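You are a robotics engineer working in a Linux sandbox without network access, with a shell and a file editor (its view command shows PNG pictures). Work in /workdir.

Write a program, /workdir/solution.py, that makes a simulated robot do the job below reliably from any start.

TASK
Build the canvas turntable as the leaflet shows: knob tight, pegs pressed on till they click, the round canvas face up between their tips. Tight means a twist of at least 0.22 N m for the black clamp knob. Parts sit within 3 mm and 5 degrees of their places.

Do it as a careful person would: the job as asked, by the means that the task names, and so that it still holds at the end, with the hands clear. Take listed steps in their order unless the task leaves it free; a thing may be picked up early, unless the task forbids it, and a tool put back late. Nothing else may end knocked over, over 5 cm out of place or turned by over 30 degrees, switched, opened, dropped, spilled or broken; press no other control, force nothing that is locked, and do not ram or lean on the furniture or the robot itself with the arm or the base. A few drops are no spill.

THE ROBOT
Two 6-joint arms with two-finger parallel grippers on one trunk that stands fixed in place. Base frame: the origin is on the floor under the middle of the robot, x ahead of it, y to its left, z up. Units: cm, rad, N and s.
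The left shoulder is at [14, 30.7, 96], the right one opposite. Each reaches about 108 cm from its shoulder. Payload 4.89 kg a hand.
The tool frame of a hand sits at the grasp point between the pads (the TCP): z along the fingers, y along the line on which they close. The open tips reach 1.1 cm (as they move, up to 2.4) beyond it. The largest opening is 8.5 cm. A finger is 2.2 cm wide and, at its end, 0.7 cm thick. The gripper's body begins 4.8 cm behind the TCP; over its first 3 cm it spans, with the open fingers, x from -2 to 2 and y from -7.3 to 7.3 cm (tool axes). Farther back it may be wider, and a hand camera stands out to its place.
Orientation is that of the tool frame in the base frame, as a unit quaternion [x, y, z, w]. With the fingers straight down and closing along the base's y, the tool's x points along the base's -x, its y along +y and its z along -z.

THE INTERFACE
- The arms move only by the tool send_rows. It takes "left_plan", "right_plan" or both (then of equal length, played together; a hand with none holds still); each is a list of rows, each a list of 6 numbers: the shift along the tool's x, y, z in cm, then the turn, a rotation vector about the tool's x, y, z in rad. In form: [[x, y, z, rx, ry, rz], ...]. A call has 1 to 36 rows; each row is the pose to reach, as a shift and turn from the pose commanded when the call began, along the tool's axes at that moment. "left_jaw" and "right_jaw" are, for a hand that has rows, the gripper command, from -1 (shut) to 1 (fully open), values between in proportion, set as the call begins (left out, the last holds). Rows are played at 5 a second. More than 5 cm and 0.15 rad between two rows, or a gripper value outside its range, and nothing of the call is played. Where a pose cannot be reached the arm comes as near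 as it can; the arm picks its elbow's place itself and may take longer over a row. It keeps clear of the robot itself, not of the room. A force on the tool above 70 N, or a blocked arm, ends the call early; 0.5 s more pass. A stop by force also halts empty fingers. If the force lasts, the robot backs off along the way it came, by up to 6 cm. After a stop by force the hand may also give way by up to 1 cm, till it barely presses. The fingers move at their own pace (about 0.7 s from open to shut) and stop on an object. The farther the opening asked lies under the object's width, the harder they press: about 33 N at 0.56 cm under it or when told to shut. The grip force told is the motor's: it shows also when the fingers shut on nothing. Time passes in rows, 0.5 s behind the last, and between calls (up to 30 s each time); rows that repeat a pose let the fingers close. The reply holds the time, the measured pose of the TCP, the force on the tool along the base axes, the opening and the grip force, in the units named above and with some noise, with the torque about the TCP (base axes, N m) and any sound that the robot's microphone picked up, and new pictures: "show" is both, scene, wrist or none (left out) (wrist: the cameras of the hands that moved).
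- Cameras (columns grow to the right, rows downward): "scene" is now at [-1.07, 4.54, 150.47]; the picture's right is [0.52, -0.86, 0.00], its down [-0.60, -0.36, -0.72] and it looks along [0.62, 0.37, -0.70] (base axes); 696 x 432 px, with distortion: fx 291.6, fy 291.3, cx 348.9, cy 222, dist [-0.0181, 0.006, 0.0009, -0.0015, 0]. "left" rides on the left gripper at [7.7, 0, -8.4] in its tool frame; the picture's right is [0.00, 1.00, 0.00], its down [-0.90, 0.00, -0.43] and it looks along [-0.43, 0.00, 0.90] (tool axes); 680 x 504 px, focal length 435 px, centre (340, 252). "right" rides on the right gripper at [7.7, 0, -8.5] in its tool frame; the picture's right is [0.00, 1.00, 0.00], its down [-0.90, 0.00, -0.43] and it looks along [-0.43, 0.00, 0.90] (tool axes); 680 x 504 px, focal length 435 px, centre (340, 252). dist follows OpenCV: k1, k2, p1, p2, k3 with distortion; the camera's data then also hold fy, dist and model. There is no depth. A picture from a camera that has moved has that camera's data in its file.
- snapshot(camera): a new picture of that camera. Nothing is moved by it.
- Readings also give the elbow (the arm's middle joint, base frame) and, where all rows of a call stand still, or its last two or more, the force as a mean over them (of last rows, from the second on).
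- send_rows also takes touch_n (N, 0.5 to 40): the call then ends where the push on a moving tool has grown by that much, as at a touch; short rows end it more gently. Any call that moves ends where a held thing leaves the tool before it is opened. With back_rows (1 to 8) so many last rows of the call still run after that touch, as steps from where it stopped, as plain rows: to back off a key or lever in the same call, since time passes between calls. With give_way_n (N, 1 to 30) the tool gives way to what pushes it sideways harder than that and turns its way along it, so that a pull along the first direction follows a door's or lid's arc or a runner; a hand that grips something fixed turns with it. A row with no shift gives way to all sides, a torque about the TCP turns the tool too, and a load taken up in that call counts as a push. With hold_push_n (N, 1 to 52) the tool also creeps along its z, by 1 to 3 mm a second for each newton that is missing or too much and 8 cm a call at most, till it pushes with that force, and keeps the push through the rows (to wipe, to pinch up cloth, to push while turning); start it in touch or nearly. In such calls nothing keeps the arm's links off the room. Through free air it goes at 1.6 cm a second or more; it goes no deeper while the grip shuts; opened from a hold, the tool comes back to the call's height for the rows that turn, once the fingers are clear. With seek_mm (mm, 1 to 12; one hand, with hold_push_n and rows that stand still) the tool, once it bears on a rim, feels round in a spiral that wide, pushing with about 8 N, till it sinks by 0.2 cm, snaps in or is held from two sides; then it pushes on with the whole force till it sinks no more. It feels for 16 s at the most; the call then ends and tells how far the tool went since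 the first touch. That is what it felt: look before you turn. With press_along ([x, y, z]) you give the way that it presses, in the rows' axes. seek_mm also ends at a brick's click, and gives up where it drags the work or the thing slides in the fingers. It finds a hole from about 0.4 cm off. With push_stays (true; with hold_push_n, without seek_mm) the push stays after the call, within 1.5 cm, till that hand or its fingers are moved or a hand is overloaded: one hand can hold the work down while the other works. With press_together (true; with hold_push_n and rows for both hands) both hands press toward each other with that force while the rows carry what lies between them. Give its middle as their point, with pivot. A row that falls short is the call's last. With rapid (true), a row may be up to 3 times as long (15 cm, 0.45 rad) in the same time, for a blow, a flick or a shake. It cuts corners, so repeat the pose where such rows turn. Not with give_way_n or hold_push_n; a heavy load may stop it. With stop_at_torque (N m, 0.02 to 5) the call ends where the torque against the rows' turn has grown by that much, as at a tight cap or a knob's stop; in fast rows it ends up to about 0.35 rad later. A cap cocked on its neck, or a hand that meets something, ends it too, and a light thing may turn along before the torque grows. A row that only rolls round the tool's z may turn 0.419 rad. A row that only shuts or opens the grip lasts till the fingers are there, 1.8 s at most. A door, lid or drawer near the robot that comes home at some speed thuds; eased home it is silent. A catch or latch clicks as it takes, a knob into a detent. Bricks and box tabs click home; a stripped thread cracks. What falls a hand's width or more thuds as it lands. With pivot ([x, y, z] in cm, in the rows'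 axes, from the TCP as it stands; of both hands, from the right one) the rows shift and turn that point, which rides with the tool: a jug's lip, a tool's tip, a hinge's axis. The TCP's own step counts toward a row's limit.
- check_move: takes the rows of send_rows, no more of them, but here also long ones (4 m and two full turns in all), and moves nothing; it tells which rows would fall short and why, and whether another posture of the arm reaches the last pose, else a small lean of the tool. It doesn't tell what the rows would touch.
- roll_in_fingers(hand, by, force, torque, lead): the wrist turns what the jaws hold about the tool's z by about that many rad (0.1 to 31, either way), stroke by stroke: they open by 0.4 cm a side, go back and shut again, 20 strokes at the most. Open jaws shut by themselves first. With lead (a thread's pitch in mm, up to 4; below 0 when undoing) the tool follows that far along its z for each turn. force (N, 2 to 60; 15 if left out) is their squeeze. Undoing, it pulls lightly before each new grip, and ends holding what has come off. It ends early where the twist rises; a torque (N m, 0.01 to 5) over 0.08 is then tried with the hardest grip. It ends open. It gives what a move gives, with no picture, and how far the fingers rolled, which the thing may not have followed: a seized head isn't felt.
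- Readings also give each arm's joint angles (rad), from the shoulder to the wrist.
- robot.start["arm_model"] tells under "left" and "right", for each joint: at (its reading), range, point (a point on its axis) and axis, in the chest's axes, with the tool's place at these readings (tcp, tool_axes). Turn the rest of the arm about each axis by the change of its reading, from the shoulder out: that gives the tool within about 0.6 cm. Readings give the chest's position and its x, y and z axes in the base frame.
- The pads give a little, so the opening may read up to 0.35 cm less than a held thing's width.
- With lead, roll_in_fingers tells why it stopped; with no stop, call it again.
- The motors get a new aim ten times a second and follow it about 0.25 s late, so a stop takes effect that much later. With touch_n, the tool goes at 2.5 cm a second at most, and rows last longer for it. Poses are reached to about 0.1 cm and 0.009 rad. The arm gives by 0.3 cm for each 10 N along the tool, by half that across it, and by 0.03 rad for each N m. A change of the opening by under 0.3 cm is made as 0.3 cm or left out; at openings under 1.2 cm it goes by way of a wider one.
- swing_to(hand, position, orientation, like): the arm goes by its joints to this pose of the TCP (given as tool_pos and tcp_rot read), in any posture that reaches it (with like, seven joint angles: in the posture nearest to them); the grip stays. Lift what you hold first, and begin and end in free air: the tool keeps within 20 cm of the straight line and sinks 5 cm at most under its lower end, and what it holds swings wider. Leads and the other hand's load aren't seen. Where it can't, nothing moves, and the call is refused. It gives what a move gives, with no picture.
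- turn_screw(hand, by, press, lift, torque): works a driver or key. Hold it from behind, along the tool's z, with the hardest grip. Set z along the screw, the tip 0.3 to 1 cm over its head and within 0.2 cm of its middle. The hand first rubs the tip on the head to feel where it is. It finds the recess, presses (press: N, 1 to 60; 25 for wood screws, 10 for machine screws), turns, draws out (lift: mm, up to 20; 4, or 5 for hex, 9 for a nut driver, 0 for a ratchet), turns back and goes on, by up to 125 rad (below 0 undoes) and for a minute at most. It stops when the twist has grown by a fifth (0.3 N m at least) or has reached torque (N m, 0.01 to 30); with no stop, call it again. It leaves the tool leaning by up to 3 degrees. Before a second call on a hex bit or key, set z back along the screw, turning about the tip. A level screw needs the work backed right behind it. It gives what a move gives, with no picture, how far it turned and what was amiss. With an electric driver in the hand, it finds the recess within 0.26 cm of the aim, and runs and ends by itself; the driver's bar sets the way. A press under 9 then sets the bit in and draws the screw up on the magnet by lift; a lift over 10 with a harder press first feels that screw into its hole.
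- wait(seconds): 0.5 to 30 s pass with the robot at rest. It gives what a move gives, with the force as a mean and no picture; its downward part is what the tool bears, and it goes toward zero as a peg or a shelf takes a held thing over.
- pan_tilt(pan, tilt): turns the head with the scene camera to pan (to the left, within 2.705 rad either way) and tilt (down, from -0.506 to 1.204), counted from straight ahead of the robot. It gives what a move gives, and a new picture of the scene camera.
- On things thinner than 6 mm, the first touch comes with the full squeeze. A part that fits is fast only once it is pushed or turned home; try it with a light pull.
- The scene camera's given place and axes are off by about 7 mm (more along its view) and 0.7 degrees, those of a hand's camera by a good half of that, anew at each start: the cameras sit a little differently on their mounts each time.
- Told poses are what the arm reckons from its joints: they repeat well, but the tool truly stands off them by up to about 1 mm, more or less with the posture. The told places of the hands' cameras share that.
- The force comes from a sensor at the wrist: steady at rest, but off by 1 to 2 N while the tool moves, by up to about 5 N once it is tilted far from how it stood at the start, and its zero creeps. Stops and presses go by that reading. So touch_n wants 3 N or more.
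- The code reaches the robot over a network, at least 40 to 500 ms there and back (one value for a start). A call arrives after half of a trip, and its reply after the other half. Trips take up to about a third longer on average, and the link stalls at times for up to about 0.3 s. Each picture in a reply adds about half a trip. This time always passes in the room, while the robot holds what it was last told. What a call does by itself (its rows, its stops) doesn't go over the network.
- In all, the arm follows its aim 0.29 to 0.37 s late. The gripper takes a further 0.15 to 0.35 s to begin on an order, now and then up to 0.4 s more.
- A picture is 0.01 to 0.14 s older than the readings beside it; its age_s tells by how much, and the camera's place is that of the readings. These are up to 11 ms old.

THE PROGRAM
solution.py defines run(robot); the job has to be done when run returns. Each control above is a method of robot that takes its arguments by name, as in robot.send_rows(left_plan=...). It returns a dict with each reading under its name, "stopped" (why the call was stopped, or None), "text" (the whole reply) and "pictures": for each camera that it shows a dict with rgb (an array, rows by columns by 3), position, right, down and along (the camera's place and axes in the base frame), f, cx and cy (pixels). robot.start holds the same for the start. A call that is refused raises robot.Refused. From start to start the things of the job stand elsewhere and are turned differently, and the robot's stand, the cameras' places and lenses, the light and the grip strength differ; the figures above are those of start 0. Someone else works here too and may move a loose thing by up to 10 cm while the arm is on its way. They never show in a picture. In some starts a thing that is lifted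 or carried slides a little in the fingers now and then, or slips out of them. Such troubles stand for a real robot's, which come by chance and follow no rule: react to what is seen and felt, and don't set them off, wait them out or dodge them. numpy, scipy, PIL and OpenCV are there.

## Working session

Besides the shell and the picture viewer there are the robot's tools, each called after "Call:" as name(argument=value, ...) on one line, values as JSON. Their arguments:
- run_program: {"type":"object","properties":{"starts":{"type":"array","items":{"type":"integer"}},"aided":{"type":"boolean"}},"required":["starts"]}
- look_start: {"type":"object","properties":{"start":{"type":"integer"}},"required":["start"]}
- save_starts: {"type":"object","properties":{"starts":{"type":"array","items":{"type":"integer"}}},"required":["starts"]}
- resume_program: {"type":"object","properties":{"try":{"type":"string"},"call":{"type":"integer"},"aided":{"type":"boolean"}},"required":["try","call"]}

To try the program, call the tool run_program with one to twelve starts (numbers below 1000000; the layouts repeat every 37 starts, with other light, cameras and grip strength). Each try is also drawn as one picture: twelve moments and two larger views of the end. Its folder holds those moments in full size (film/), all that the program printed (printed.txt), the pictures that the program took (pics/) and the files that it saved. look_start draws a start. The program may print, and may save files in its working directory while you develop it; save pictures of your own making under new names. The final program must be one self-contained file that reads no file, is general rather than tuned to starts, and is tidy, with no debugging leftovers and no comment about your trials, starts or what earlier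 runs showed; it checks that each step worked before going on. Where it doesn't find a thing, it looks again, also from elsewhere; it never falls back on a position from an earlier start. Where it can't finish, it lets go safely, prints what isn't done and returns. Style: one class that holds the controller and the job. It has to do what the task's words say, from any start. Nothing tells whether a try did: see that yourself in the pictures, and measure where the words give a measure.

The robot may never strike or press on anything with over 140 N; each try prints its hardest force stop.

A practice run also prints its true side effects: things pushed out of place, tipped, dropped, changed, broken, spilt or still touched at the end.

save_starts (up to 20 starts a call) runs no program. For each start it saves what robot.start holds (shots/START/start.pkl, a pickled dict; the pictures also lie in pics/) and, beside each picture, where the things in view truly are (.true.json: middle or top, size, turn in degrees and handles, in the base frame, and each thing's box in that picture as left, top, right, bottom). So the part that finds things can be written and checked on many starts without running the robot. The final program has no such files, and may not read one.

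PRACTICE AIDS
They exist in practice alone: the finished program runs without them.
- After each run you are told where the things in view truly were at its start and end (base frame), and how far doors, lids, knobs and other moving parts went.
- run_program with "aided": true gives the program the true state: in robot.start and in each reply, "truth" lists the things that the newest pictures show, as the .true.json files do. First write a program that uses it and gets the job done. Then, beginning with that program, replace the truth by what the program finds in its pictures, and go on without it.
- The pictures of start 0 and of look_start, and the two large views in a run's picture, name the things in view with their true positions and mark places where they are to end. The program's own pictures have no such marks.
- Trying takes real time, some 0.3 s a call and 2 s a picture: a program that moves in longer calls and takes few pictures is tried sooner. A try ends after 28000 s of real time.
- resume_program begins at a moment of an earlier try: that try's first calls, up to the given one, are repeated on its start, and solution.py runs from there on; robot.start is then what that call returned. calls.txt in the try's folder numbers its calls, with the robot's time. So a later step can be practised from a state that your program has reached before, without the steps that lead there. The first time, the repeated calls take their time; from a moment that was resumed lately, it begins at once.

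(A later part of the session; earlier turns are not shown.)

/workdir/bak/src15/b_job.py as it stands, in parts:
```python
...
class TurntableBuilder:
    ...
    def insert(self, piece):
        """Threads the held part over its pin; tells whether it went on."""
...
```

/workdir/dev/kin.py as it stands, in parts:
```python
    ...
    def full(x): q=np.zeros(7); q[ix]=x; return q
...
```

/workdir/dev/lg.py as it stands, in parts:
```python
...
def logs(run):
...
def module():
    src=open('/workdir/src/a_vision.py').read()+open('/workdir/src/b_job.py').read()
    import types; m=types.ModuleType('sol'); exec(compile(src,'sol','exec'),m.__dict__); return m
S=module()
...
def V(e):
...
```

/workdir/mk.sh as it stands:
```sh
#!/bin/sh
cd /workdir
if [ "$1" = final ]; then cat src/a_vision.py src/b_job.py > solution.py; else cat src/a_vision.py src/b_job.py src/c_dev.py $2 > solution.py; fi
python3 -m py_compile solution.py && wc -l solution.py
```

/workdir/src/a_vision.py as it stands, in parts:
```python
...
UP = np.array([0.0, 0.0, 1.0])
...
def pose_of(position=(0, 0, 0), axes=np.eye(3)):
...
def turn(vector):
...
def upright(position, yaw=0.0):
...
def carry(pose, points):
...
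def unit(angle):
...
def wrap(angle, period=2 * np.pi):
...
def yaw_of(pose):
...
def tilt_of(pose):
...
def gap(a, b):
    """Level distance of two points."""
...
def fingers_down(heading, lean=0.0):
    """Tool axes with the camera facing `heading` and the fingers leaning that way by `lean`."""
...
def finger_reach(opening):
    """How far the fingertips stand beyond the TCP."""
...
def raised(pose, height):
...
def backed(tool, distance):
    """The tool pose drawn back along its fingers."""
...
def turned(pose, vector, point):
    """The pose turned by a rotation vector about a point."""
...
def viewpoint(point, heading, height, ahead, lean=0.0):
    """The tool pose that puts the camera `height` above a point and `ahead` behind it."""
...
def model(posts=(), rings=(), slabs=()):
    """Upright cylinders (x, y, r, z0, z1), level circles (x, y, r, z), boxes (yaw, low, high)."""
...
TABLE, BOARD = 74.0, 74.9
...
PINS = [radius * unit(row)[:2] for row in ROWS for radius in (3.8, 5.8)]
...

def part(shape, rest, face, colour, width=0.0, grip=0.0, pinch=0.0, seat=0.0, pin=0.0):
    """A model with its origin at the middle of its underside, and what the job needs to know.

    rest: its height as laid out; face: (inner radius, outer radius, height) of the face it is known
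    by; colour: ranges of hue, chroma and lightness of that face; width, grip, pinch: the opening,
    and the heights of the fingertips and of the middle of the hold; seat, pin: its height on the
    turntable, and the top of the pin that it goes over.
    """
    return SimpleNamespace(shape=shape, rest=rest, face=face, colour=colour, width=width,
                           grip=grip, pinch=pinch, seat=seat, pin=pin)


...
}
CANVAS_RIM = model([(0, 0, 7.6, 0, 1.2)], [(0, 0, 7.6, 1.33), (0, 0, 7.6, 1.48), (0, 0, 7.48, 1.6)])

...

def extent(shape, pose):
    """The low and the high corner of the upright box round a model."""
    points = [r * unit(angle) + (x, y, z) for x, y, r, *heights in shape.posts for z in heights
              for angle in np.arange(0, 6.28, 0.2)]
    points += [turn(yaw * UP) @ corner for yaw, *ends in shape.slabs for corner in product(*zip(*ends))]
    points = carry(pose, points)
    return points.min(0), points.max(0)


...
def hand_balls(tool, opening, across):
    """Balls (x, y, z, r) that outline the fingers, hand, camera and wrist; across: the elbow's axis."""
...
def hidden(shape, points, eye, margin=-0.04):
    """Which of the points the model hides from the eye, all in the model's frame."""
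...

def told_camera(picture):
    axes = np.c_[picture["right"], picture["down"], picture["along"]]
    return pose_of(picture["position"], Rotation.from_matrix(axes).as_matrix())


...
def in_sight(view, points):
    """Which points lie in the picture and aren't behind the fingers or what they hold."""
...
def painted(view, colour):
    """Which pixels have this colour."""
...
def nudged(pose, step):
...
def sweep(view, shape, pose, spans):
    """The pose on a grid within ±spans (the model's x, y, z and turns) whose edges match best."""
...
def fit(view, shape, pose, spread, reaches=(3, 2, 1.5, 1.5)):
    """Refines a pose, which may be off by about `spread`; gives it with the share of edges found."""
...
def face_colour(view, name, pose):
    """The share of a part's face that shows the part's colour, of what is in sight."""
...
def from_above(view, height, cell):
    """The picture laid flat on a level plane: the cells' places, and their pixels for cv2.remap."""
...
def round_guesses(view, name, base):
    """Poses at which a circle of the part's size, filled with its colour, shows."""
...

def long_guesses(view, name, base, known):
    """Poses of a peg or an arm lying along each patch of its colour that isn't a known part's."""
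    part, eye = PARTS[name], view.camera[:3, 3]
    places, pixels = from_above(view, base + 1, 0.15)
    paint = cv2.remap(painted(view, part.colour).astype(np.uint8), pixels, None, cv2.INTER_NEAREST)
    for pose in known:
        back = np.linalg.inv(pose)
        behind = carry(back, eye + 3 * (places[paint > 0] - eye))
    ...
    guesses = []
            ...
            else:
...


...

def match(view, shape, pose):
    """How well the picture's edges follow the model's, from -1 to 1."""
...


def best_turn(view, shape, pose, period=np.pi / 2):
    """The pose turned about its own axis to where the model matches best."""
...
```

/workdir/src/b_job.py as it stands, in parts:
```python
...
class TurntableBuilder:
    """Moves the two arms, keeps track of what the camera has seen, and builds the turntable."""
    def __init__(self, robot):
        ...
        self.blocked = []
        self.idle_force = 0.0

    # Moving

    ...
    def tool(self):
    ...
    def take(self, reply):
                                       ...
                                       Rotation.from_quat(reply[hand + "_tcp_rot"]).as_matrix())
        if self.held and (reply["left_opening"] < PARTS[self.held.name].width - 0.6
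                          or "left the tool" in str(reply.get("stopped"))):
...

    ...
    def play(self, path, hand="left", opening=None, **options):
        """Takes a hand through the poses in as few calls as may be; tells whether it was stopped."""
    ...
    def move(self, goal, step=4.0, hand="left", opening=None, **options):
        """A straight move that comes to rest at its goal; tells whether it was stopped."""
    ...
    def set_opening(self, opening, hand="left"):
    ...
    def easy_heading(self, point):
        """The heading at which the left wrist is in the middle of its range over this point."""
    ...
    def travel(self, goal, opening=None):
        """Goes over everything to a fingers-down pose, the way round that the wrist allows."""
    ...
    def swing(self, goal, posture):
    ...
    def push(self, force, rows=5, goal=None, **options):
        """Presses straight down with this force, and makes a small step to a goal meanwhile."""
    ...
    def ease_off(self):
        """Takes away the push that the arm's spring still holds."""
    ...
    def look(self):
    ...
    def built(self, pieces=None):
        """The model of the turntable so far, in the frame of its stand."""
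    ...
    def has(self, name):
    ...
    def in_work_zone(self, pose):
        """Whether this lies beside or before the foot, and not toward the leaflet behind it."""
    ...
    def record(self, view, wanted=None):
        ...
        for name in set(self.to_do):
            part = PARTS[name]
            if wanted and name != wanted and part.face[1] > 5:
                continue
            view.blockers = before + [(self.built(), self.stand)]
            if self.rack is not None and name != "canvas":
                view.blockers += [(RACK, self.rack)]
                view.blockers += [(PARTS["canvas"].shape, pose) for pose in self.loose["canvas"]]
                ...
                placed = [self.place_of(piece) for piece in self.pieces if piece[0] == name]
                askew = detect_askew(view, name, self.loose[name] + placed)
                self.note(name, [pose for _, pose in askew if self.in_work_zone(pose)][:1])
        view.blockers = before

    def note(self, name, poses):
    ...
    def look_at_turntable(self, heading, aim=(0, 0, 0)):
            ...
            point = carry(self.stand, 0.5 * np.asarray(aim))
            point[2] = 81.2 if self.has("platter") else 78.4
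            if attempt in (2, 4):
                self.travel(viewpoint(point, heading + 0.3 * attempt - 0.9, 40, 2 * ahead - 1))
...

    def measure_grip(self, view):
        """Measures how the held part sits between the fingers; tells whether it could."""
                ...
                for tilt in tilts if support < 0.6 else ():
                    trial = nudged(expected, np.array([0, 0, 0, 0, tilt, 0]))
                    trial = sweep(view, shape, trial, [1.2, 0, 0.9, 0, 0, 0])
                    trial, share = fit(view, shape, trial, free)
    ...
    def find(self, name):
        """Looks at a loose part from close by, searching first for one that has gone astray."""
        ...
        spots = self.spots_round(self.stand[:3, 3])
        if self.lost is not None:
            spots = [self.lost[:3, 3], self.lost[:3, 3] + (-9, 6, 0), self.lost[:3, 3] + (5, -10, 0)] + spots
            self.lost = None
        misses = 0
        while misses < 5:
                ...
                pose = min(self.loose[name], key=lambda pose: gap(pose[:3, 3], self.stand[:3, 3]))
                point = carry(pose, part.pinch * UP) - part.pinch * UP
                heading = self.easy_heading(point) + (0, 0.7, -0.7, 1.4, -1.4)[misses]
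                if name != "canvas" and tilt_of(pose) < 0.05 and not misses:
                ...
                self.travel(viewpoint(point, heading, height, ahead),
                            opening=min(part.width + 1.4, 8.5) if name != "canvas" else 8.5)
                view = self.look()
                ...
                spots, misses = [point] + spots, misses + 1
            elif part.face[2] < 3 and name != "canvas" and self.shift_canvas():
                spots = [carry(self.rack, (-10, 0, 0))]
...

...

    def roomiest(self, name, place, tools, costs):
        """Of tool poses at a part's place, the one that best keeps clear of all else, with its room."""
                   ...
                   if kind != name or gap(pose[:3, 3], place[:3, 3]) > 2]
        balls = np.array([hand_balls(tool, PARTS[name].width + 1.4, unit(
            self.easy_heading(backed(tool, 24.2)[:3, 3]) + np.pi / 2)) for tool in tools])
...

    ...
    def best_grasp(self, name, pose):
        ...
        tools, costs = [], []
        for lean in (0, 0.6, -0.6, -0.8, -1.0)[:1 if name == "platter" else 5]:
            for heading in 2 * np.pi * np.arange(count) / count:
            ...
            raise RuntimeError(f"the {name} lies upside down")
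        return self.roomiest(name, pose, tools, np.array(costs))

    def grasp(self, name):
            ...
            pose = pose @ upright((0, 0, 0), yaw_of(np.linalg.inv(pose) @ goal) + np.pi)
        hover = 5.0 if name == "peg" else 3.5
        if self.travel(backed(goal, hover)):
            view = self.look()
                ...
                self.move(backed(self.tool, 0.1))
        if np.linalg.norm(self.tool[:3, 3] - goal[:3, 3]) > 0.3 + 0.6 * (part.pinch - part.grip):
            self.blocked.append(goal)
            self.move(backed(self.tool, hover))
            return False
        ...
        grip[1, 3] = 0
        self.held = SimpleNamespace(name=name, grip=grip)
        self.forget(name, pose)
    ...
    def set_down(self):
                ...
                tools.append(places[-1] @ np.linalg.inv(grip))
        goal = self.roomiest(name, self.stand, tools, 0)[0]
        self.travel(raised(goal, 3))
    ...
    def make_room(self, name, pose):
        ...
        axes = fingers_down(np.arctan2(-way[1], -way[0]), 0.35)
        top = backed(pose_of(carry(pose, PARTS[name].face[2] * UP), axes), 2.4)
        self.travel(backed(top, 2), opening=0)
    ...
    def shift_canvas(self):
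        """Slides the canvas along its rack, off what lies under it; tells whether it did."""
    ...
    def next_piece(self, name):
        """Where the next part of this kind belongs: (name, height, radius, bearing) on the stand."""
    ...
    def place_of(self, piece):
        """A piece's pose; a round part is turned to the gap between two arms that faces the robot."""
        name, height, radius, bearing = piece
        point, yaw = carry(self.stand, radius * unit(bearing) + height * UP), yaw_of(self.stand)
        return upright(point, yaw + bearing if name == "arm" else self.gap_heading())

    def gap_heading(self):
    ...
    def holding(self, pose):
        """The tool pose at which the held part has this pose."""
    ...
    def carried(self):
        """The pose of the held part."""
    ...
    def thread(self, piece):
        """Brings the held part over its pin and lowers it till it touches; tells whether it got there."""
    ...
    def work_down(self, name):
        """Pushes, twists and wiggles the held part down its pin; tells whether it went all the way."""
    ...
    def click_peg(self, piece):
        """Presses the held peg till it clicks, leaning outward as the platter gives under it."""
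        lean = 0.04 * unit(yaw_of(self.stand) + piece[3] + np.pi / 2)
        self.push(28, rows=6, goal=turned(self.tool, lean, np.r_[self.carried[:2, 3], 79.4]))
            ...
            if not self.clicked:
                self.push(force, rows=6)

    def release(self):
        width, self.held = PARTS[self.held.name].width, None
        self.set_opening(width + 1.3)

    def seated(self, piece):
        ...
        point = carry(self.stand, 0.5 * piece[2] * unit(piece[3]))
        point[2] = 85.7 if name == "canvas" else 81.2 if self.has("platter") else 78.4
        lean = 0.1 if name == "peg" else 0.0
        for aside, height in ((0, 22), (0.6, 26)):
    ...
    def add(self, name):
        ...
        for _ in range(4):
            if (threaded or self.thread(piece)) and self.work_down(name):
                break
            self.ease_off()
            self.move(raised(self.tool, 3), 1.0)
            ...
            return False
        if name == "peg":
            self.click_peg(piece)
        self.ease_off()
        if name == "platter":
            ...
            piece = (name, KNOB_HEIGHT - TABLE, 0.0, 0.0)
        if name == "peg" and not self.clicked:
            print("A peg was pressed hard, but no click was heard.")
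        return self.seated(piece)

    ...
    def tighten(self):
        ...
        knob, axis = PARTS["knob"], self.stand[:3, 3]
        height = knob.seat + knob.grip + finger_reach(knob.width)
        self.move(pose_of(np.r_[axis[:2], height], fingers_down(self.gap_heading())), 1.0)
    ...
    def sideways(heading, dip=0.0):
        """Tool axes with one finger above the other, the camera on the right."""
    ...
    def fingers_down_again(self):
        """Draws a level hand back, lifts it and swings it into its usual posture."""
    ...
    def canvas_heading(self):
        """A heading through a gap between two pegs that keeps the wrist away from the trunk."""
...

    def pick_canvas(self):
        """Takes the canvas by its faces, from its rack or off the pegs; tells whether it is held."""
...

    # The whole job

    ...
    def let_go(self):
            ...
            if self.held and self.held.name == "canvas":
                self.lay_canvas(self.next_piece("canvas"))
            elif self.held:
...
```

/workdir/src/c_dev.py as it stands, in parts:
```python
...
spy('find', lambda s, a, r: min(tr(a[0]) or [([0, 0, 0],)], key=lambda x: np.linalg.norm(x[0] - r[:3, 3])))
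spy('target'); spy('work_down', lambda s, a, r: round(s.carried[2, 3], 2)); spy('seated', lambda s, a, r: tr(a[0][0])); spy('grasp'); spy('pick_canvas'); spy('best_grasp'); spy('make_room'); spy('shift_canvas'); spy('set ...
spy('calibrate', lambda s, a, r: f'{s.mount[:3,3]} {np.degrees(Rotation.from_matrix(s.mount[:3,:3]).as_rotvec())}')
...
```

View /workdir/v.png

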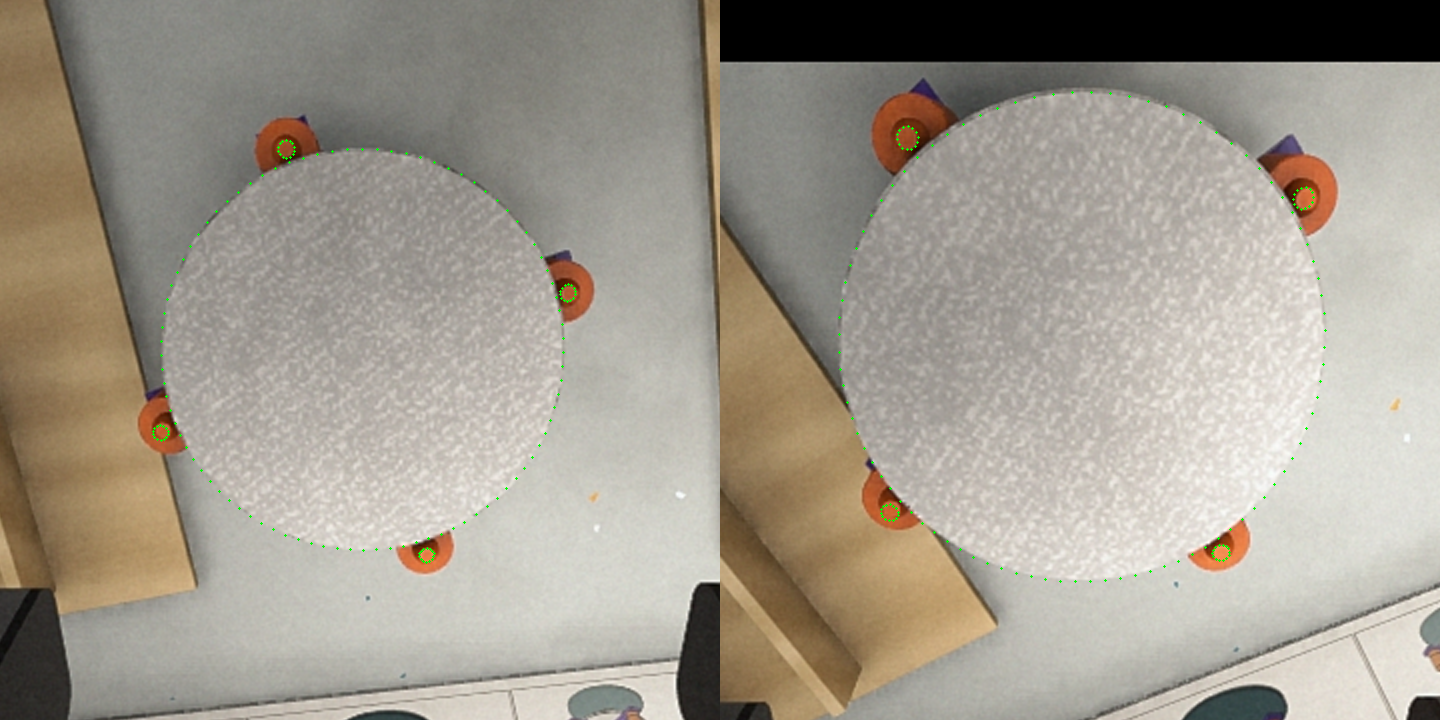

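```bash
cd /workdir; cat > /tmp/p.py <<'EOF'
import re
def sub(s,a,b,n=1):
    assert s.count(a)>=1, a
    assert n is None or s.count(a)==n, (a,s.count(a))
    return s.replace(a,b)
a=open('src/a_vision.py').read(); b=open('src/b_job.py').read()
i=a.index('def part(shape'); j=a.index('CANVAS_RIM =')
a=a[:i]+'''def hold(width, tips, middle, play=1.4):
    """A way to hold a part: the opening, the heights of the fingertips and of the hold's middle."""
    return SimpleNamespace(width=width, tips=tips, middle=middle, span=width + play)


def part(shape, rest, face, colour, held_by=None, seat=0.0, pin=0.0):
    """A model with its origin at the middle of its underside, and what the job needs to know.

    rest: its height as laid out; face: (inner radius, outer radius, height) of the face it is known
    by; colour: ranges of hue, chroma and lightness of that face; seat, pin: its height on the
    turntable, and the top of the pin that it goes over.
    """
    return SimpleNamespace(shape=shape, rest=rest, face=face, colour=colour, hold=held_by,
                           seat=seat, pin=pin)


ANY = (-9, 9)
PARTS = {
    "foot": part(model([(0, 0, 7.5, 0, 1.2), (0, 0, 0.6, 3.0, 6.25)], [(0, 0, 0.44, 6.4)]),
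                 TABLE, (2.5, 7.5, 1.2), ((2.9, 4.1), (0.1, 9), ANY)),
    "washer": part(model([(0, 0, 1.78, 0, 0.4)], [(0, 0, 0.7, 0.4)]),
                   75.7, (0.9, 1.8, 0.4), ((0.77, 1.05), (0.45, 9), ANY), hold(3.6, -0.05, 0.2), 77.0, 80.4),
    "bearing": part(model([(0, 0, 1.58, 0, 1.0)], [(0, 0, r, 1.0) for r in (0.68, 0.91, 1.37)]),
                    BOARD, (0.95, 1.6, 1.0), ((-0.45, 0.5), (0.1, 9), ANY), hold(3.2, 0.2, 0.6), 77.4, 80.4),
    "platter": part(model([(0, 0, 6.98, 2.2, 2.8), (0, 0, 1.3, 2.8, 4.68), (0, 0, 0.39, 4.7, 5.95)]
                          + [(x, y, 0.29, 2.8, 3.88) for x, y in PINS]),
                    75.7, (1.5, 7.0, 2.8), (ANY, (0, 0.14), (-0.6, 9)), hold(2.6, 3.05, 3.9), 78.4, 80.4),
    "arm": part(model([(3.5, 0, 0.3, 0.8, 1.7)], [(x, 0, 0.33, 0.8) for x in (-1, 1)],
                      [(0, np.array([-3.2, -1.1, 0]), np.array([5.0, 1.1, 0.8]))]),
                75.7, (0, 1.1, 0.8), ((4.6, 5.45), (0.3, 9), ANY), hold(2.2, 0.08, 0.4), 81.2, 82.4),
    "ring": part(model([(0, 0, 2.89, 0, 1.2)], [(0, 0, 1.36, 1.2)]),
                 BOARD, (1.6, 2.9, 1.2), ((1.06, 1.4), (0.55, 9), ANY), hold(5.8, 0.2, 0.7), 82.0, 83.1),
    "knob": part(model([(0, 0, 2.05, 0.56, 1.8)], [(0, 0, 0.41, 1.8)]),
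                 BOARD, (0.6, 2.08, 1.8), (ANY, (0, 0.16), (-9, -0.55)), hold(4.1, 0.5, 1.2), 84.0, 84.5),
    "peg": part(model([(0, 0, 1.2, 0, 3.7)], [(0, 0, 0.3, 4.7)]),
                BOARD, (0, 1.2, 3.7), ((0.45, 0.88), (0.55, 9), ANY), hold(2.4, 1.0, 2.1), 82.0, 83.0),
    "canvas": part(model([(0, 0, 7.6, 0, 1.6)]),
                   78.9, (0, 7.6, 1.6), (ANY, (0, 0.12), (-0.6, 9)), hold(1.6, 0.0, 0.8), 85.7, 86.7),
}
'''+a[j:]
a=sub(a,'''def extent(shape, pose):''','''def hold_for(name, pose):
    """An upright peg is held by its tip, so that the fingertips can press on its shoulder."""
    return hold(0.6, 3.7, 4.2, 1.0) if name == "peg" and tilt_of(pose) < 0.3 else PARTS[name].hold


def extent(shape, pose):''')
i=a.index('def long_guesses'); j=a.index('def match(')
a=a[:i]+'''def patch_guesses(view, name, base, known):
    """Poses of a small part lying or leaning at each patch of its colour that isn't a known part's."""
    part, eye = PARTS[name], view.camera[:3, 3]
    places, pixels = from_above(view, base + 1, 0.15)
    paint = cv2.remap(painted(view, part.colour).astype(np.uint8), pixels, None, cv2.INTER_NEAREST)
    paint[paint > 0] = in_sight(view, eye + 0.9 * (places[paint > 0] - eye))
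    for pose in known:
        back = np.linalg.inv(pose)
        behind = carry(back, eye + 3 * (places[paint > 0] - eye))
        paint[paint > 0] = ~hidden(part.shape, behind, carry(back, eye), 0.25)
    paint = cv2.morphologyEx(cv2.morphologyEx(paint, cv2.MORPH_OPEN, np.ones((2, 2))),
                             cv2.MORPH_CLOSE, np.ones((15, 15)))
    centre = np.mean(extent(part.shape, np.eye(4)), 0)
    contours = [contour for contour in cv2.findContours(paint, cv2.RETR_EXTERNAL, cv2.CHAIN_APPROX_SIMPLE)[0]
                if (150 if name in ("arm", "peg") else 25) < cv2.contourArea(contour) < 1500]
    guesses = []
    for contour in sorted(contours, key=cv2.contourArea)[-4:]:
        middle, sides, angle = cv2.minAreaRect(contour)
        middle = places[0, 0] + (0.15 * middle[0], 0.15 * middle[1], 0)
        long = np.radians(angle) + np.pi / 2 * (sides[1] > sides[0])
        if name == "arm":
            turns = product(long + np.array([0, np.pi]), np.linspace(-0.6, 0.6, 7), (-0.4, 0, 0.4))
        else:
            tilts = (0.1, 0.6, 1.2, 1.57, 1.9) if name == "peg" else (0.8, 1.2, 1.57)
            turns = product(long + np.arange(0, 6.28, np.pi / 6), tilts, (0,))
        guesses += [pose_of(middle, Rotation.from_euler("ZYX", angles).as_matrix()) @ pose_of(-centre)
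                    for angles in turns]
    return guesses


def detect_askew(view, name, known):
    """Poses of a part that leans, stands on its edge or rests on something, the best first."""
    part, found = PARTS[name], []
    slack = {"arm": [1.0, 0.5, 0, 0, 0, 0.08], "peg": [0.6, 0.4, 0.6, 0, 0, 0]}.get(
        name, 2 * [max(0.4, part.face[1] / 10)] + [0.3 * (part.face[1] < 5), 0, 0, 0])
    free = [1, 1, 1, 0.15, 0.15, 0.1 * (name in ("arm", "platter"))]
    leans = [0 * UP] + [tilt * unit(way) for tilt in (0.15, 0.4) for way in np.arange(0, 6.2, 0.79)]
    for base in (TABLE + 1.2, 78.0, 82.0) + (86.0,) * (name == "canvas"):
        guesses = patch_guesses(view, name, base, known) if part.face[1] < 5 else []
        if name not in ("arm", "peg"):
            guesses += [turned(guess, lean, carry(guess, part.face[2] * UP))
                        for guess in round_guesses(view, name, base)[:2] for lean in leans]
        guesses = [sweep(view, part.shape, guess, slack) for guess in guesses]
        for pose in sorted(guesses, key=lambda guess: -match(view, part.shape, guess))[:5]:
            if name == "platter":
                pose = best_turn(view, part.shape, pose)
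            pose, support = fit(view, part.shape, fit(view, part.shape, pose, free, (5, 4, 3, 2))[0], free)
            if (support > 0.45 and extent(part.shape, pose)[0][2] > TABLE - 0.8
                    and (name in ("arm", "peg") or tilt_of(pose) > 0.7 or face_colour(view, name, pose) > 0.4)):
                found.append((match(view, part.shape, pose), pose))
    return [pose for score, pose in sorted(found, key=lambda entry: -entry[0]) if score > ASKEW_MATCH]


'''+a[j:]
a=sub(a,'def told_camera','ASKEW_MATCH = 0.2\n\n\ndef told_camera')

b=sub(b,'''(reply["left_opening"] < PARTS[self.held.name].width - 0.6''','''(reply["left_opening"] < max(self.held.hold.width - 0.6, 0.12)''')
b=sub(b,'''                askew = detect_askew(view, name, self.loose[name] + placed)
                self.note(name, [pose for _, pose in askew if self.in_work_zone(pose)][:1])''','''                askew = detect_askew(view, name, self.loose[name] + placed)
                self.note(name, [pose for pose in askew if self.in_work_zone(pose)][:1])''')
b=sub(b,'''                    trial = nudged(expected, np.array([0, 0, 0, 0, tilt, 0]))
''','''                    trial = turned(expected, tilt * expected[:3, 1], carry(expected, held.hold.middle * UP))
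''')
b=sub(b,'''                point = carry(pose, part.pinch * UP) - part.pinch * UP
''','''                point = carry(pose, part.hold.middle * UP) - part.hold.middle * UP
''')
b=sub(b,'''                            opening=min(part.width + 1.4, 8.5) if name != "canvas" else 8.5)''','''                            opening=hold_for(name, pose).span if name != "canvas" else 8.5)''')
b=sub(b,'''        if self.lost is not None:
            spots = [self.lost[:3, 3], self.lost[:3, 3] + (-9, 6, 0), self.lost[:3, 3] + (5, -10, 0)] + spots
            self.lost = None
''','''        point = self.homes[name][0][:3, 3] if self.homes[name] else self.rack[:3, 3]
        if self.lost is not None:
            point, self.lost = self.lost[:3, 3], None
            spots = [point, point + (-9, 6, 0), point + (5, -10, 0)] + spots
''')
b=sub(b,'''            elif part.face[2] < 3 and name != "canvas" and self.shift_canvas():''','''            elif part.face[1] < 5 and gap(point, self.rack[:3, 3]) < 20 and self.shift_canvas():''')
b=sub(b,'''    def roomiest(self, name, place, tools, costs):''','''    def roomiest(self, name, place, tools, opening, costs):''')
b=sub(b,'''hand_balls(tool, PARTS[name].width + 1.4, unit(''','''hand_balls(tool, opening, unit(''')
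b=sub(b,'''        part = PARTS[name]
        tips = carry(pose, part.pinch * UP) + (part.pinch - part.grip) * axes[:, 2]
        lowest = extent(part.shape, pose)[0][2]
        floor = max(lowest + min(part.grip, 0.08), (BOARD if lowest > BOARD - 0.3 else TABLE) + 0.08)
        corner = tips[2] - np.abs(axes[2, :2]) @ (1.1, part.width / 2 + 1)
        return backed(pose_of(tips + max(floor - corner, 0) * UP, axes), finger_reach(part.width))''','''        hold = hold_for(name, pose)
        tips = carry(pose, hold.middle * UP) + (hold.middle - hold.tips) * axes[:, 2]
        lowest = extent(PARTS[name].shape, pose)[0][2]
        floor = max(lowest + min(hold.tips, 0.08), (BOARD if lowest > BOARD - 0.3 else TABLE) + 0.08)
        corner = tips[2] - np.abs(axes[2, :2]) @ (1.1, hold.width / 2 + 1)
        return backed(pose_of(tips + max(floor - corner, 0) * UP, axes), finger_reach(hold.width))''')
b=sub(b,'''        for lean in (0, 0.6, -0.6, -0.8, -1.0)[:1 if name == "platter" else 5]:''','''        hold = hold_for(name, pose)
        for lean in (0, 0.6, -0.6, -0.8, -1.0)[:1 if name == "platter" or hold.width < 1 else 5]:''')
b=sub(b,'''        return self.roomiest(name, pose, tools, np.array(costs))''','''        return self.roomiest(name, pose, tools, hold.span, np.array(costs))''')
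b=sub(b,'''        hover = 5.0 if name == "peg" else 3.5
        if self.travel(backed(goal, hover)):''','''        hold = hold_for(name, pose)
        if self.travel(backed(goal, 3.5), opening=hold.span):''')
b=sub(b,'''0.3 + 0.6 * (part.pinch - part.grip):
            self.blocked.append(goal)
            self.move(backed(self.tool, hover))''','''0.3 + 0.6 * (hold.middle - hold.tips):
            self.blocked.append(goal)
            self.move(backed(self.tool, 3.5))''')
b=sub(b,'''        self.held = SimpleNamespace(name=name, grip=grip)''','''        self.held = SimpleNamespace(name=name, grip=grip, hold=hold)''')
b=sub(b,'''self.roomiest(name, self.stand, tools, 0)[0]''','''self.roomiest(name, self.stand, tools, self.held.hold.span, 0)[0]''')
b=sub(b,'''        top = backed(pose_of(carry(pose, PARTS[name].face[2] * UP), axes), 2.4)''','''        top = backed(pose_of(carry(pose, PARTS[name].face[2] * UP) + 0.7 * axes[:, 2], axes), 3.0)''')
b=sub(b,'''        """A piece's pose; a round part is turned to the gap between two arms that faces the robot."""
        name, height, radius, bearing = piece
        point, yaw = carry(self.stand, radius * unit(bearing) + height * UP), yaw_of(self.stand)
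        return upright(point, yaw + bearing if name == "arm" else self.gap_heading())
''','''        """A piece's pose; a peg is turned along its arm, other round parts to a gap between two arms."""
        name, height, radius, bearing = piece
        yaw, between = yaw_of(self.stand) + bearing, self.gap_heading()
        yaw = {"arm": yaw, "peg": between + wrap(yaw - between, np.pi)}.get(name, between)
        return upright(carry(self.stand, radius * unit(bearing) + height * UP), yaw)
''')
b=sub(b,'''        """Presses the held peg till it clicks, leaning outward as the platter gives under it."""
        lean = 0.04 *''','''        """Presses the held peg, leaning outward as the platter gives; tells whether it clicked."""
        lean = 0.03 *''')
b=sub(b,'''                self.push(force, rows=6)

''','''                self.push(force, rows=6)
        return self.clicked

''')
b=sub(b,'''        width, self.held = PARTS[self.held.name].width, None
        self.set_opening(width + 1.3)''','''        hold, self.held = self.held.hold, None
        self.set_opening(hold.span)''')
b=sub(b,'''        point[2] = 85.7 if name == "canvas" else 81.2 if self.has("platter") else 78.4
''','''        point[2] = 81.2 if self.has("platter") else 78.4
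''')
b=sub(b,'''            if (threaded or self.thread(piece)) and self.work_down(name):
                break''','''            if ((threaded or self.thread(piece)) and self.work_down(name)
                    and (name != "peg" or self.click_peg(piece) or threaded)):
                break''')
b=sub(b,'''        if name == "peg":
            self.click_peg(piece)
        self.ease_off()''','''        self.ease_off()''')
b=sub(b,'''        if name == "peg" and not self.clicked:
            print("A peg was pressed hard, but no click was heard.")
''','')
b=sub(b,'''knob.seat + knob.grip + finger_reach(knob.width)''','''knob.seat + knob.hold.tips + finger_reach(knob.hold.width)''')
i=b.index('    def pick_canvas'); j=b.index('    # The whole job')
b=b[:i]+'''    def canvas_offset(self):
        """Measures from above where the pegs stand, and how far the canvas lies off their middle."""
        canvas = PARTS["canvas"]
        pegs = self.built([piece for piece in self.pieces if piece[0] in ("arm", "peg")])
        for aside in (0, 0.6):
            seat = upright(np.r_[self.stand[:2, 3], canvas.seat])
            self.travel(viewpoint(seat[:3, 3], self.gap_heading() + aside, 32, 3, -0.2), opening=8.5)
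            view = self.look()
            view.blockers.append((model([(0, 0, 8.05, -12, 1.6)]), seat))
            stand = sweep(view, pegs, best_turn(view, pegs, self.stand), [0.3, 0.3, 0, 0, 0, 0.05])
            stand, support = fit(view, pegs, stand, [1, 1, 0, 0, 0, 0.1])
            if support > 0.45:
                self.stand, view.blockers[-1] = stand, (pegs, stand)
                pose = sweep(view, canvas.shape, seat, [0.8, 0.8, 0, 0, 0, 0])
                pose, _ = fit(view, canvas.shape, pose, [1, 1, 0, 0, 0, 0])
                if match(view, canvas.shape, pose) > 0.15 and face_colour(view, "canvas", pose) > 0.4:
                    return (pose[:3, 3] - stand[:3, 3]) * (1, 1, 0)
        return np.full(3, np.inf)

    def pick_canvas(self):
        """Takes the canvas by its faces, from its rack or off the pegs; tells whether it is held."""
        canvas, pose = PARTS["canvas"], self.find("canvas")
        if extent(canvas.shape, pose)[1][2] < canvas.rest:
            raise RuntimeError("the canvas lies flat, where no finger gets under it")
        heading, dip = yaw_of(self.rack) - 0.09, 0.31
        if gap(pose[:3, 3], self.stand[:3, 3]) < 10:
            self.canvas_offset()
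            heading, dip = self.canvas_heading(), 0.1
        slope = turn(np.cross(UP, pose[:3, 2]))
        ahead, left = slope @ unit(heading), slope @ unit(heading + np.pi / 2)
        bite = carry(pose, 0.8 * UP) - 6.25 * ahead + 0.5 * left
        goal = backed(pose_of(bite, slope @ self.sideways(heading, max(dip + ahead[2], 0))), 0.75)
        before = pose_of(-4.8 * ahead) @ goal
        start = np.r_[62.0, bite[1], 104.0]
        self.travel(pose_of(start, fingers_down(self.easy_heading(start))), opening=3.6)
        self.swing(pose_of(np.r_[before[:2, 3], 99.0], self.sideways(heading, 0.31)),
                   [0.15, 0.7, 0, 1.6, 0.5, -2.3, -1.35])
        self.move(raised(before, 3))
        self.move(before, 0.6, touch_n=6)
        view = self.look()
        seen = sweep(view, canvas.shape, pose, [0.5, 0.5, 0.2, 0, 0, 0])
        seen, support = fit(view, canvas.shape, seen, [0.2, 0.2, 0.1, 0.01, 0.01, 0])
        if support < 0.3 or self.move(goal, 0.5, touch_n=6):
            return False
        self.set_opening(0)
        grip = np.linalg.inv(pose_of(axes=self.sideways(0))) @ pose_of((6.8, -0.5, -0.8))
        self.held = SimpleNamespace(name="canvas", grip=grip, hold=canvas.hold)
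        self.loose["canvas"] = []
        self.move(backed(pose_of(bite + 3.5 * UP, self.sideways(heading)), 0.75), 0.4)
        return True

    def lay_canvas(self):
        """Lowers the held canvas between the tips of the pegs, feeling round if it lands on one."""
        pegs = self.built([piece for piece in self.pieces if piece[0] in ("ring", "knob", "peg")])
        self.move(raised(self.tool, 96 - self.tool[2, 3]), 1.5)
        for height in (8.0, 3.5, 1.8):
            above = np.r_[self.stand[:2, 3], PARTS["canvas"].seat + height]
            self.move(self.holding(upright(above, self.canvas_heading())), 2.5)
            view = self.look()
            self.measure_grip(view)
            stand = sweep(view, pegs, best_turn(view, pegs, self.stand) if height > 5 else self.stand,
                          [0.3, 0.3, 0.2, 0, 0, 0.03])
            stand, support = fit(view, pegs, stand, [1, 1, 0.3, 0, 0, 0.05])
            if support > 0.4:
                self.stand = upright(np.r_[stand[:2, 3], TABLE], yaw_of(stand))
        seat = np.r_[self.stand[:2, 3], PARTS["canvas"].seat] + self.canvas_aim
        goal = pose_of(seat - self.carried[:3, 3]) @ self.tool
        offsets = [0 * UP] + [radius * unit(yaw_of(self.stand) + angle) for radius in (0.3, 0.6)
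                              for angle in np.pi / 4 * np.array([0, 4, 2, 6, 1, 5, 3, 7])]
        for offset in offsets:
            self.move(pose_of(offset + 1.5 * UP) @ goal, 0.5)
            self.play([pose_of(offset + height * UP) @ goal for height in np.arange(1.4, -0.6, -0.12)],
                      touch_n=3)
            if self.carried[2, 3] < seat[2] + 0.5:
                break
            self.play([raised(self.tool, 0.6)])
        for _ in range(4):
            error = (seat + offset - self.carried[:3, 3]) * (1, 1, 0)
            self.play([pose_of(error) @ self.tool] * 2)
            if np.linalg.norm(error) < 0.05:
                break
        self.release()
        self.fingers_down_again()

    def add_canvas(self):
        """Fetches the canvas and lays it on the pegs; tells whether it is in its place."""
        if not self.pick_canvas():
            return False
        self.lay_canvas()
        offset = self.canvas_offset()
        if np.linalg.norm(offset) < 0.23:
            return True
        if np.linalg.norm(offset) < 0.6:
            self.canvas_aim -= 0.7 * offset
        self.lost = self.stand
        return False

'''+b[j:]
b=sub(b,'''self.lay_canvas(self.next_piece("canvas"))''','self.lay_canvas()')
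b=sub(b,'''        self.idle_force = 0.0
''','''        self.idle_force = 0.0
        self.canvas_aim = np.zeros(3)
''')
open('src/a_vision.py','w').write(a); open('src/b_job.py','w').write(b)
EOF
python3 /tmp/p.py; sed -i "s/DEFAULTS = .*/DEFAULTS = {'blocked': [], 'canvas_aim': np.zeros(3)}/; s/spy('set_down')/spy('set_down'); spy('canvas_offset', lambda s, a, r: (tr('canvas'), tr('peg')))/" src/c_dev.py; ./mk.sh dev; grep -n "\.width\|\.pinch\|part\.grip" src/*.py
cat > dev/s3.py <<'EOF'
import sys,time; sys.path.insert(0,'/workdir/dev')
from lg import *
S.ASKEW_MATCH=-1
for run,name,ns in (('016_start41','washer',(31,33,35,37,39,41,47,49,51,53)),('016_start41','canvas',(61,37)),('016_start49','canvas',(338,340,312)),('016_start51','canvas',(363,365,337)),('014_start46','canvas',(359,363)),('016_start51','peg',(278,280))):
    L=logs(run)
    for n in ns:
        e=L[n]; v=V(e); b=S.TurntableBuilder.__new__(S.TurntableBuilder); b.__dict__.update(e['state'])
        v.blockers.append((b.built([p for p in b.pieces if p[0]!='canvas']),b.stand))
        known=[b.place_of(p) for p in b.pieces if p[0]==name and name!='canvas']+(b.loose[name][:1] if name=='peg' else [])
        t=time.process_time(); r=[p for p in S.detect_askew(v,name,known) if b.in_work_zone(p)]; t=time.process_time()-t
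        tr=[(x['centre'],x['tilt']) for x in e['truth'] if x['name'].endswith(' '+name)]
        sh=S.PARTS[name].shape
        print(run[-2:],n,name,f'{t:.1f}s',[f"{np.mean(S.extent(sh,p),0)} {np.degrees(S.tilt_of(p)):.0f} m{S.match(v,sh,p):.2f}" for p in r[:3]],'TRUE',tr)
EOF
python3 dev/s3.py
```

```text
1599 solution.py
src/b_job.py:85:        if self.held and (reply["left_opening"] < max(self.held.hold.width - 0.6, 0.12)
src/b_job.py:439:        corner = tips[2] - np.abs(axes[2, :2]) @ (1.1, hold.width / 2 + 1)
src/b_job.py:440:        return backed(pose_of(tips + max(floor - corner, 0) * UP, axes), finger_reach(hold.width))
src/b_job.py:451:        for lean in (0, 0.6, -0.6, -0.8, -1.0)[:1 if name == "platter" or hold.width < 1 else 5]:
src/b_job.py:752:        height = knob.seat + knob.hold.tips + finger_reach(knob.hold.width)
41 31 washer 1.0s ['[40.52 80.77 76.11] 91 m0.69', '[40.51 80.8  75.92] 89 m0.65', '[40.66 80.4  78.52] 91 m0.60'] TRUE [([40.4, 80.6, 76.7], 90)]
41 33 washer 1.0s ['[40.72 80.72 75.83] 90 m0.59', '[39.86 80.56 79.47] 59 m0.55', '[40.42 80.62 75.78] 58 m0.55'] TRUE [([40.4, 80.6, 76.7], 90)]
41 35 washer 1.2s ['[40.36 81.07 75.86] 87 m0.74', '[40.38 80.99 76.04] 94 m0.72', '[40.76 79.98 78.24] 94 m0.63'] TRUE [([40.4, 80.6, 76.7], 90)]
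41 37 washer 1.3s ['[79.85 16.16 77.  ] 45 m0.60', '[79.7  16.46 77.68] 52 m0.59', '[79.9  16.17 76.9 ] 49 m0.59'] TRUE []
41 39 washer 1.0s ['[40.7 81.1 75.8] 95 m0.52', '[40.67 80.97 76.12] 85 m0.50', '[40.62 80.09 78.67] 85 m0.45'] TRUE [([40.4, 80.6, 76.7], 90)]
41 41 washer 1.8s ['[66.98 28.08 79.55] 53 m0.50', '[67.2  27.96 79.04] 51 m0.43', '[41.09 80.2  76.55] 83 m0.37'] TRUE [([40.4, 80.6, 76.7], 90)]
41 47 washer 1.3s ['[40.93 81.05 75.66] 90 m0.70', '[39.58 80.22 78.12] 33 m0.56', '[39.61 79.9  78.68] 91 m0.56'] TRUE [([40.4, 80.6, 76.7], 90)]
41 49 washer 1.6s ['[40.49 80.42 77.36] 91 m0.56', '[40.48 80.37 77.55] 89 m0.55', '[40.64 80.7  76.54] 69 m0.47'] TRUE [([40.4, 80.6, 76.7], 90)]
41 51 washer 1.0s ['[40.7  80.78 75.6 ] 93 m0.76', '[40.67 80.74 75.97] 87 m0.67', '[40.59 80.66 77.95] 93 m0.62'] TRUE [([40.4, 80.6, 76.7], 90)]
41 53 washer 1.5s ['[40.29 81.04 75.84] 90 m0.73', '[40.3  81.04 75.88] 90 m0.71', '[40.28 81.01 75.89] 71 m0.59'] TRUE [([40.4, 80.6, 76.7], 90)]
41 61 canvas 1.3s ['[90.76 41.13 78.77] 13 m0.93', '[90.76 41.13 78.79] 13 m0.92', '[90.79 41.12 78.89] 12 m0.82'] TRUE [([90.5, 41.0, 78.8], 13)]
41 37 canvas 1.3s ['[87.16 36.98 79.65] 0 m0.93', '[87.16 36.97 79.65] 0 m0.93', '[87.16 36.97 79.65] 0 m0.93'] TRUE [([86.9, 36.8, 79.7], 0)]
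49 338 canvas 1.7s ['[66.29 47.73 86.32] 2 m0.62', '[66.14 47.5  86.28] 16 m0.62', '[66.31 47.7  86.42] 1 m0.61'] TRUE [([66.3, 47.7, 86.6], 0)]
49 340 canvas 1.7s ['[66.24 47.61 86.44] 2 m0.71', '[66.24 47.61 86.45] 2 m0.69', '[66.24 47.61 86.46] 2 m0.68'] TRUE [([66.3, 47.7, 86.6], 0)]
49 312 canvas 1.7s ['[86.41 34.39 79.63] 2 m0.80', '[86.41 34.39 79.63] 2 m0.80', '[86.36 34.2  78.87] 9 m0.52'] TRUE [([86.4, 34.5, 79.7], 0)]
51 363 canvas 1.7s ['[61.89 45.17 86.42] 5 m0.70', '[61.89 45.17 86.46] 3 m0.66', '[61.89 45.16 86.41] 6 m0.66'] TRUE [([61.7, 45.2, 86.6], 0)]
51 365 canvas 1.8s ['[61.81 45.24 86.6 ] 1 m0.76', '[61.8  45.24 86.6 ] 1 m0.76', '[61.8  45.25 86.61] 0 m0.76'] TRUE [([61.7, 45.2, 86.6], 0)]
51 337 canvas 1.8s ['[89.09 36.07 79.24] 20 m0.65', '[89.33 36.11 78.86] 14 m0.58', '[89.41 36.   78.59] 22 m0.57'] TRUE [([89.3, 36.2, 79.7], 0)]
46 359 canvas 1.7s ['[59.72 51.56 86.95] 6 m0.90', '[59.72 51.57 86.96] 6 m0.89', '[59.72 51.57 86.95] 6 m0.88'] TRUE [([59.7, 51.5, 87.2], 5)]
46 363 canvas 1.8s ['[59.75 51.57 86.94] 4 m0.88', '[59.75 51.56 86.94] 4 m0.88', '[59.75 51.57 86.94] 4 m0.88'] TRUE [([59.7, 51.5, 87.2], 5)]
51 278 peg 1.9s ['[56.08 30.78 75.99] 87 m0.66', '[56.09 30.77 75.87] 87 m0.64', '[56.04 30.81 76.31] 94 m0.61'] TRUE [([67.4, 51.5, 84.4], 1), ([55.8, 51.1, 84.4], 1), ([55.9, 30.2, 75.2], 91), ([78.9, 16.7, 77.2], 0)]
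51 280 peg 2.6s ['[56.09 30.67 75.35] 94 m0.68', '[56.2  30.69 75.05] 84 m0.67'] TRUE [([67.4, 51.5, 84.4], 1), ([55.8, 51.1, 84.4], 1), ([55.9, 30.2, 75.2], 91), ([78.9, 16.7, 77.2], 0)]
```

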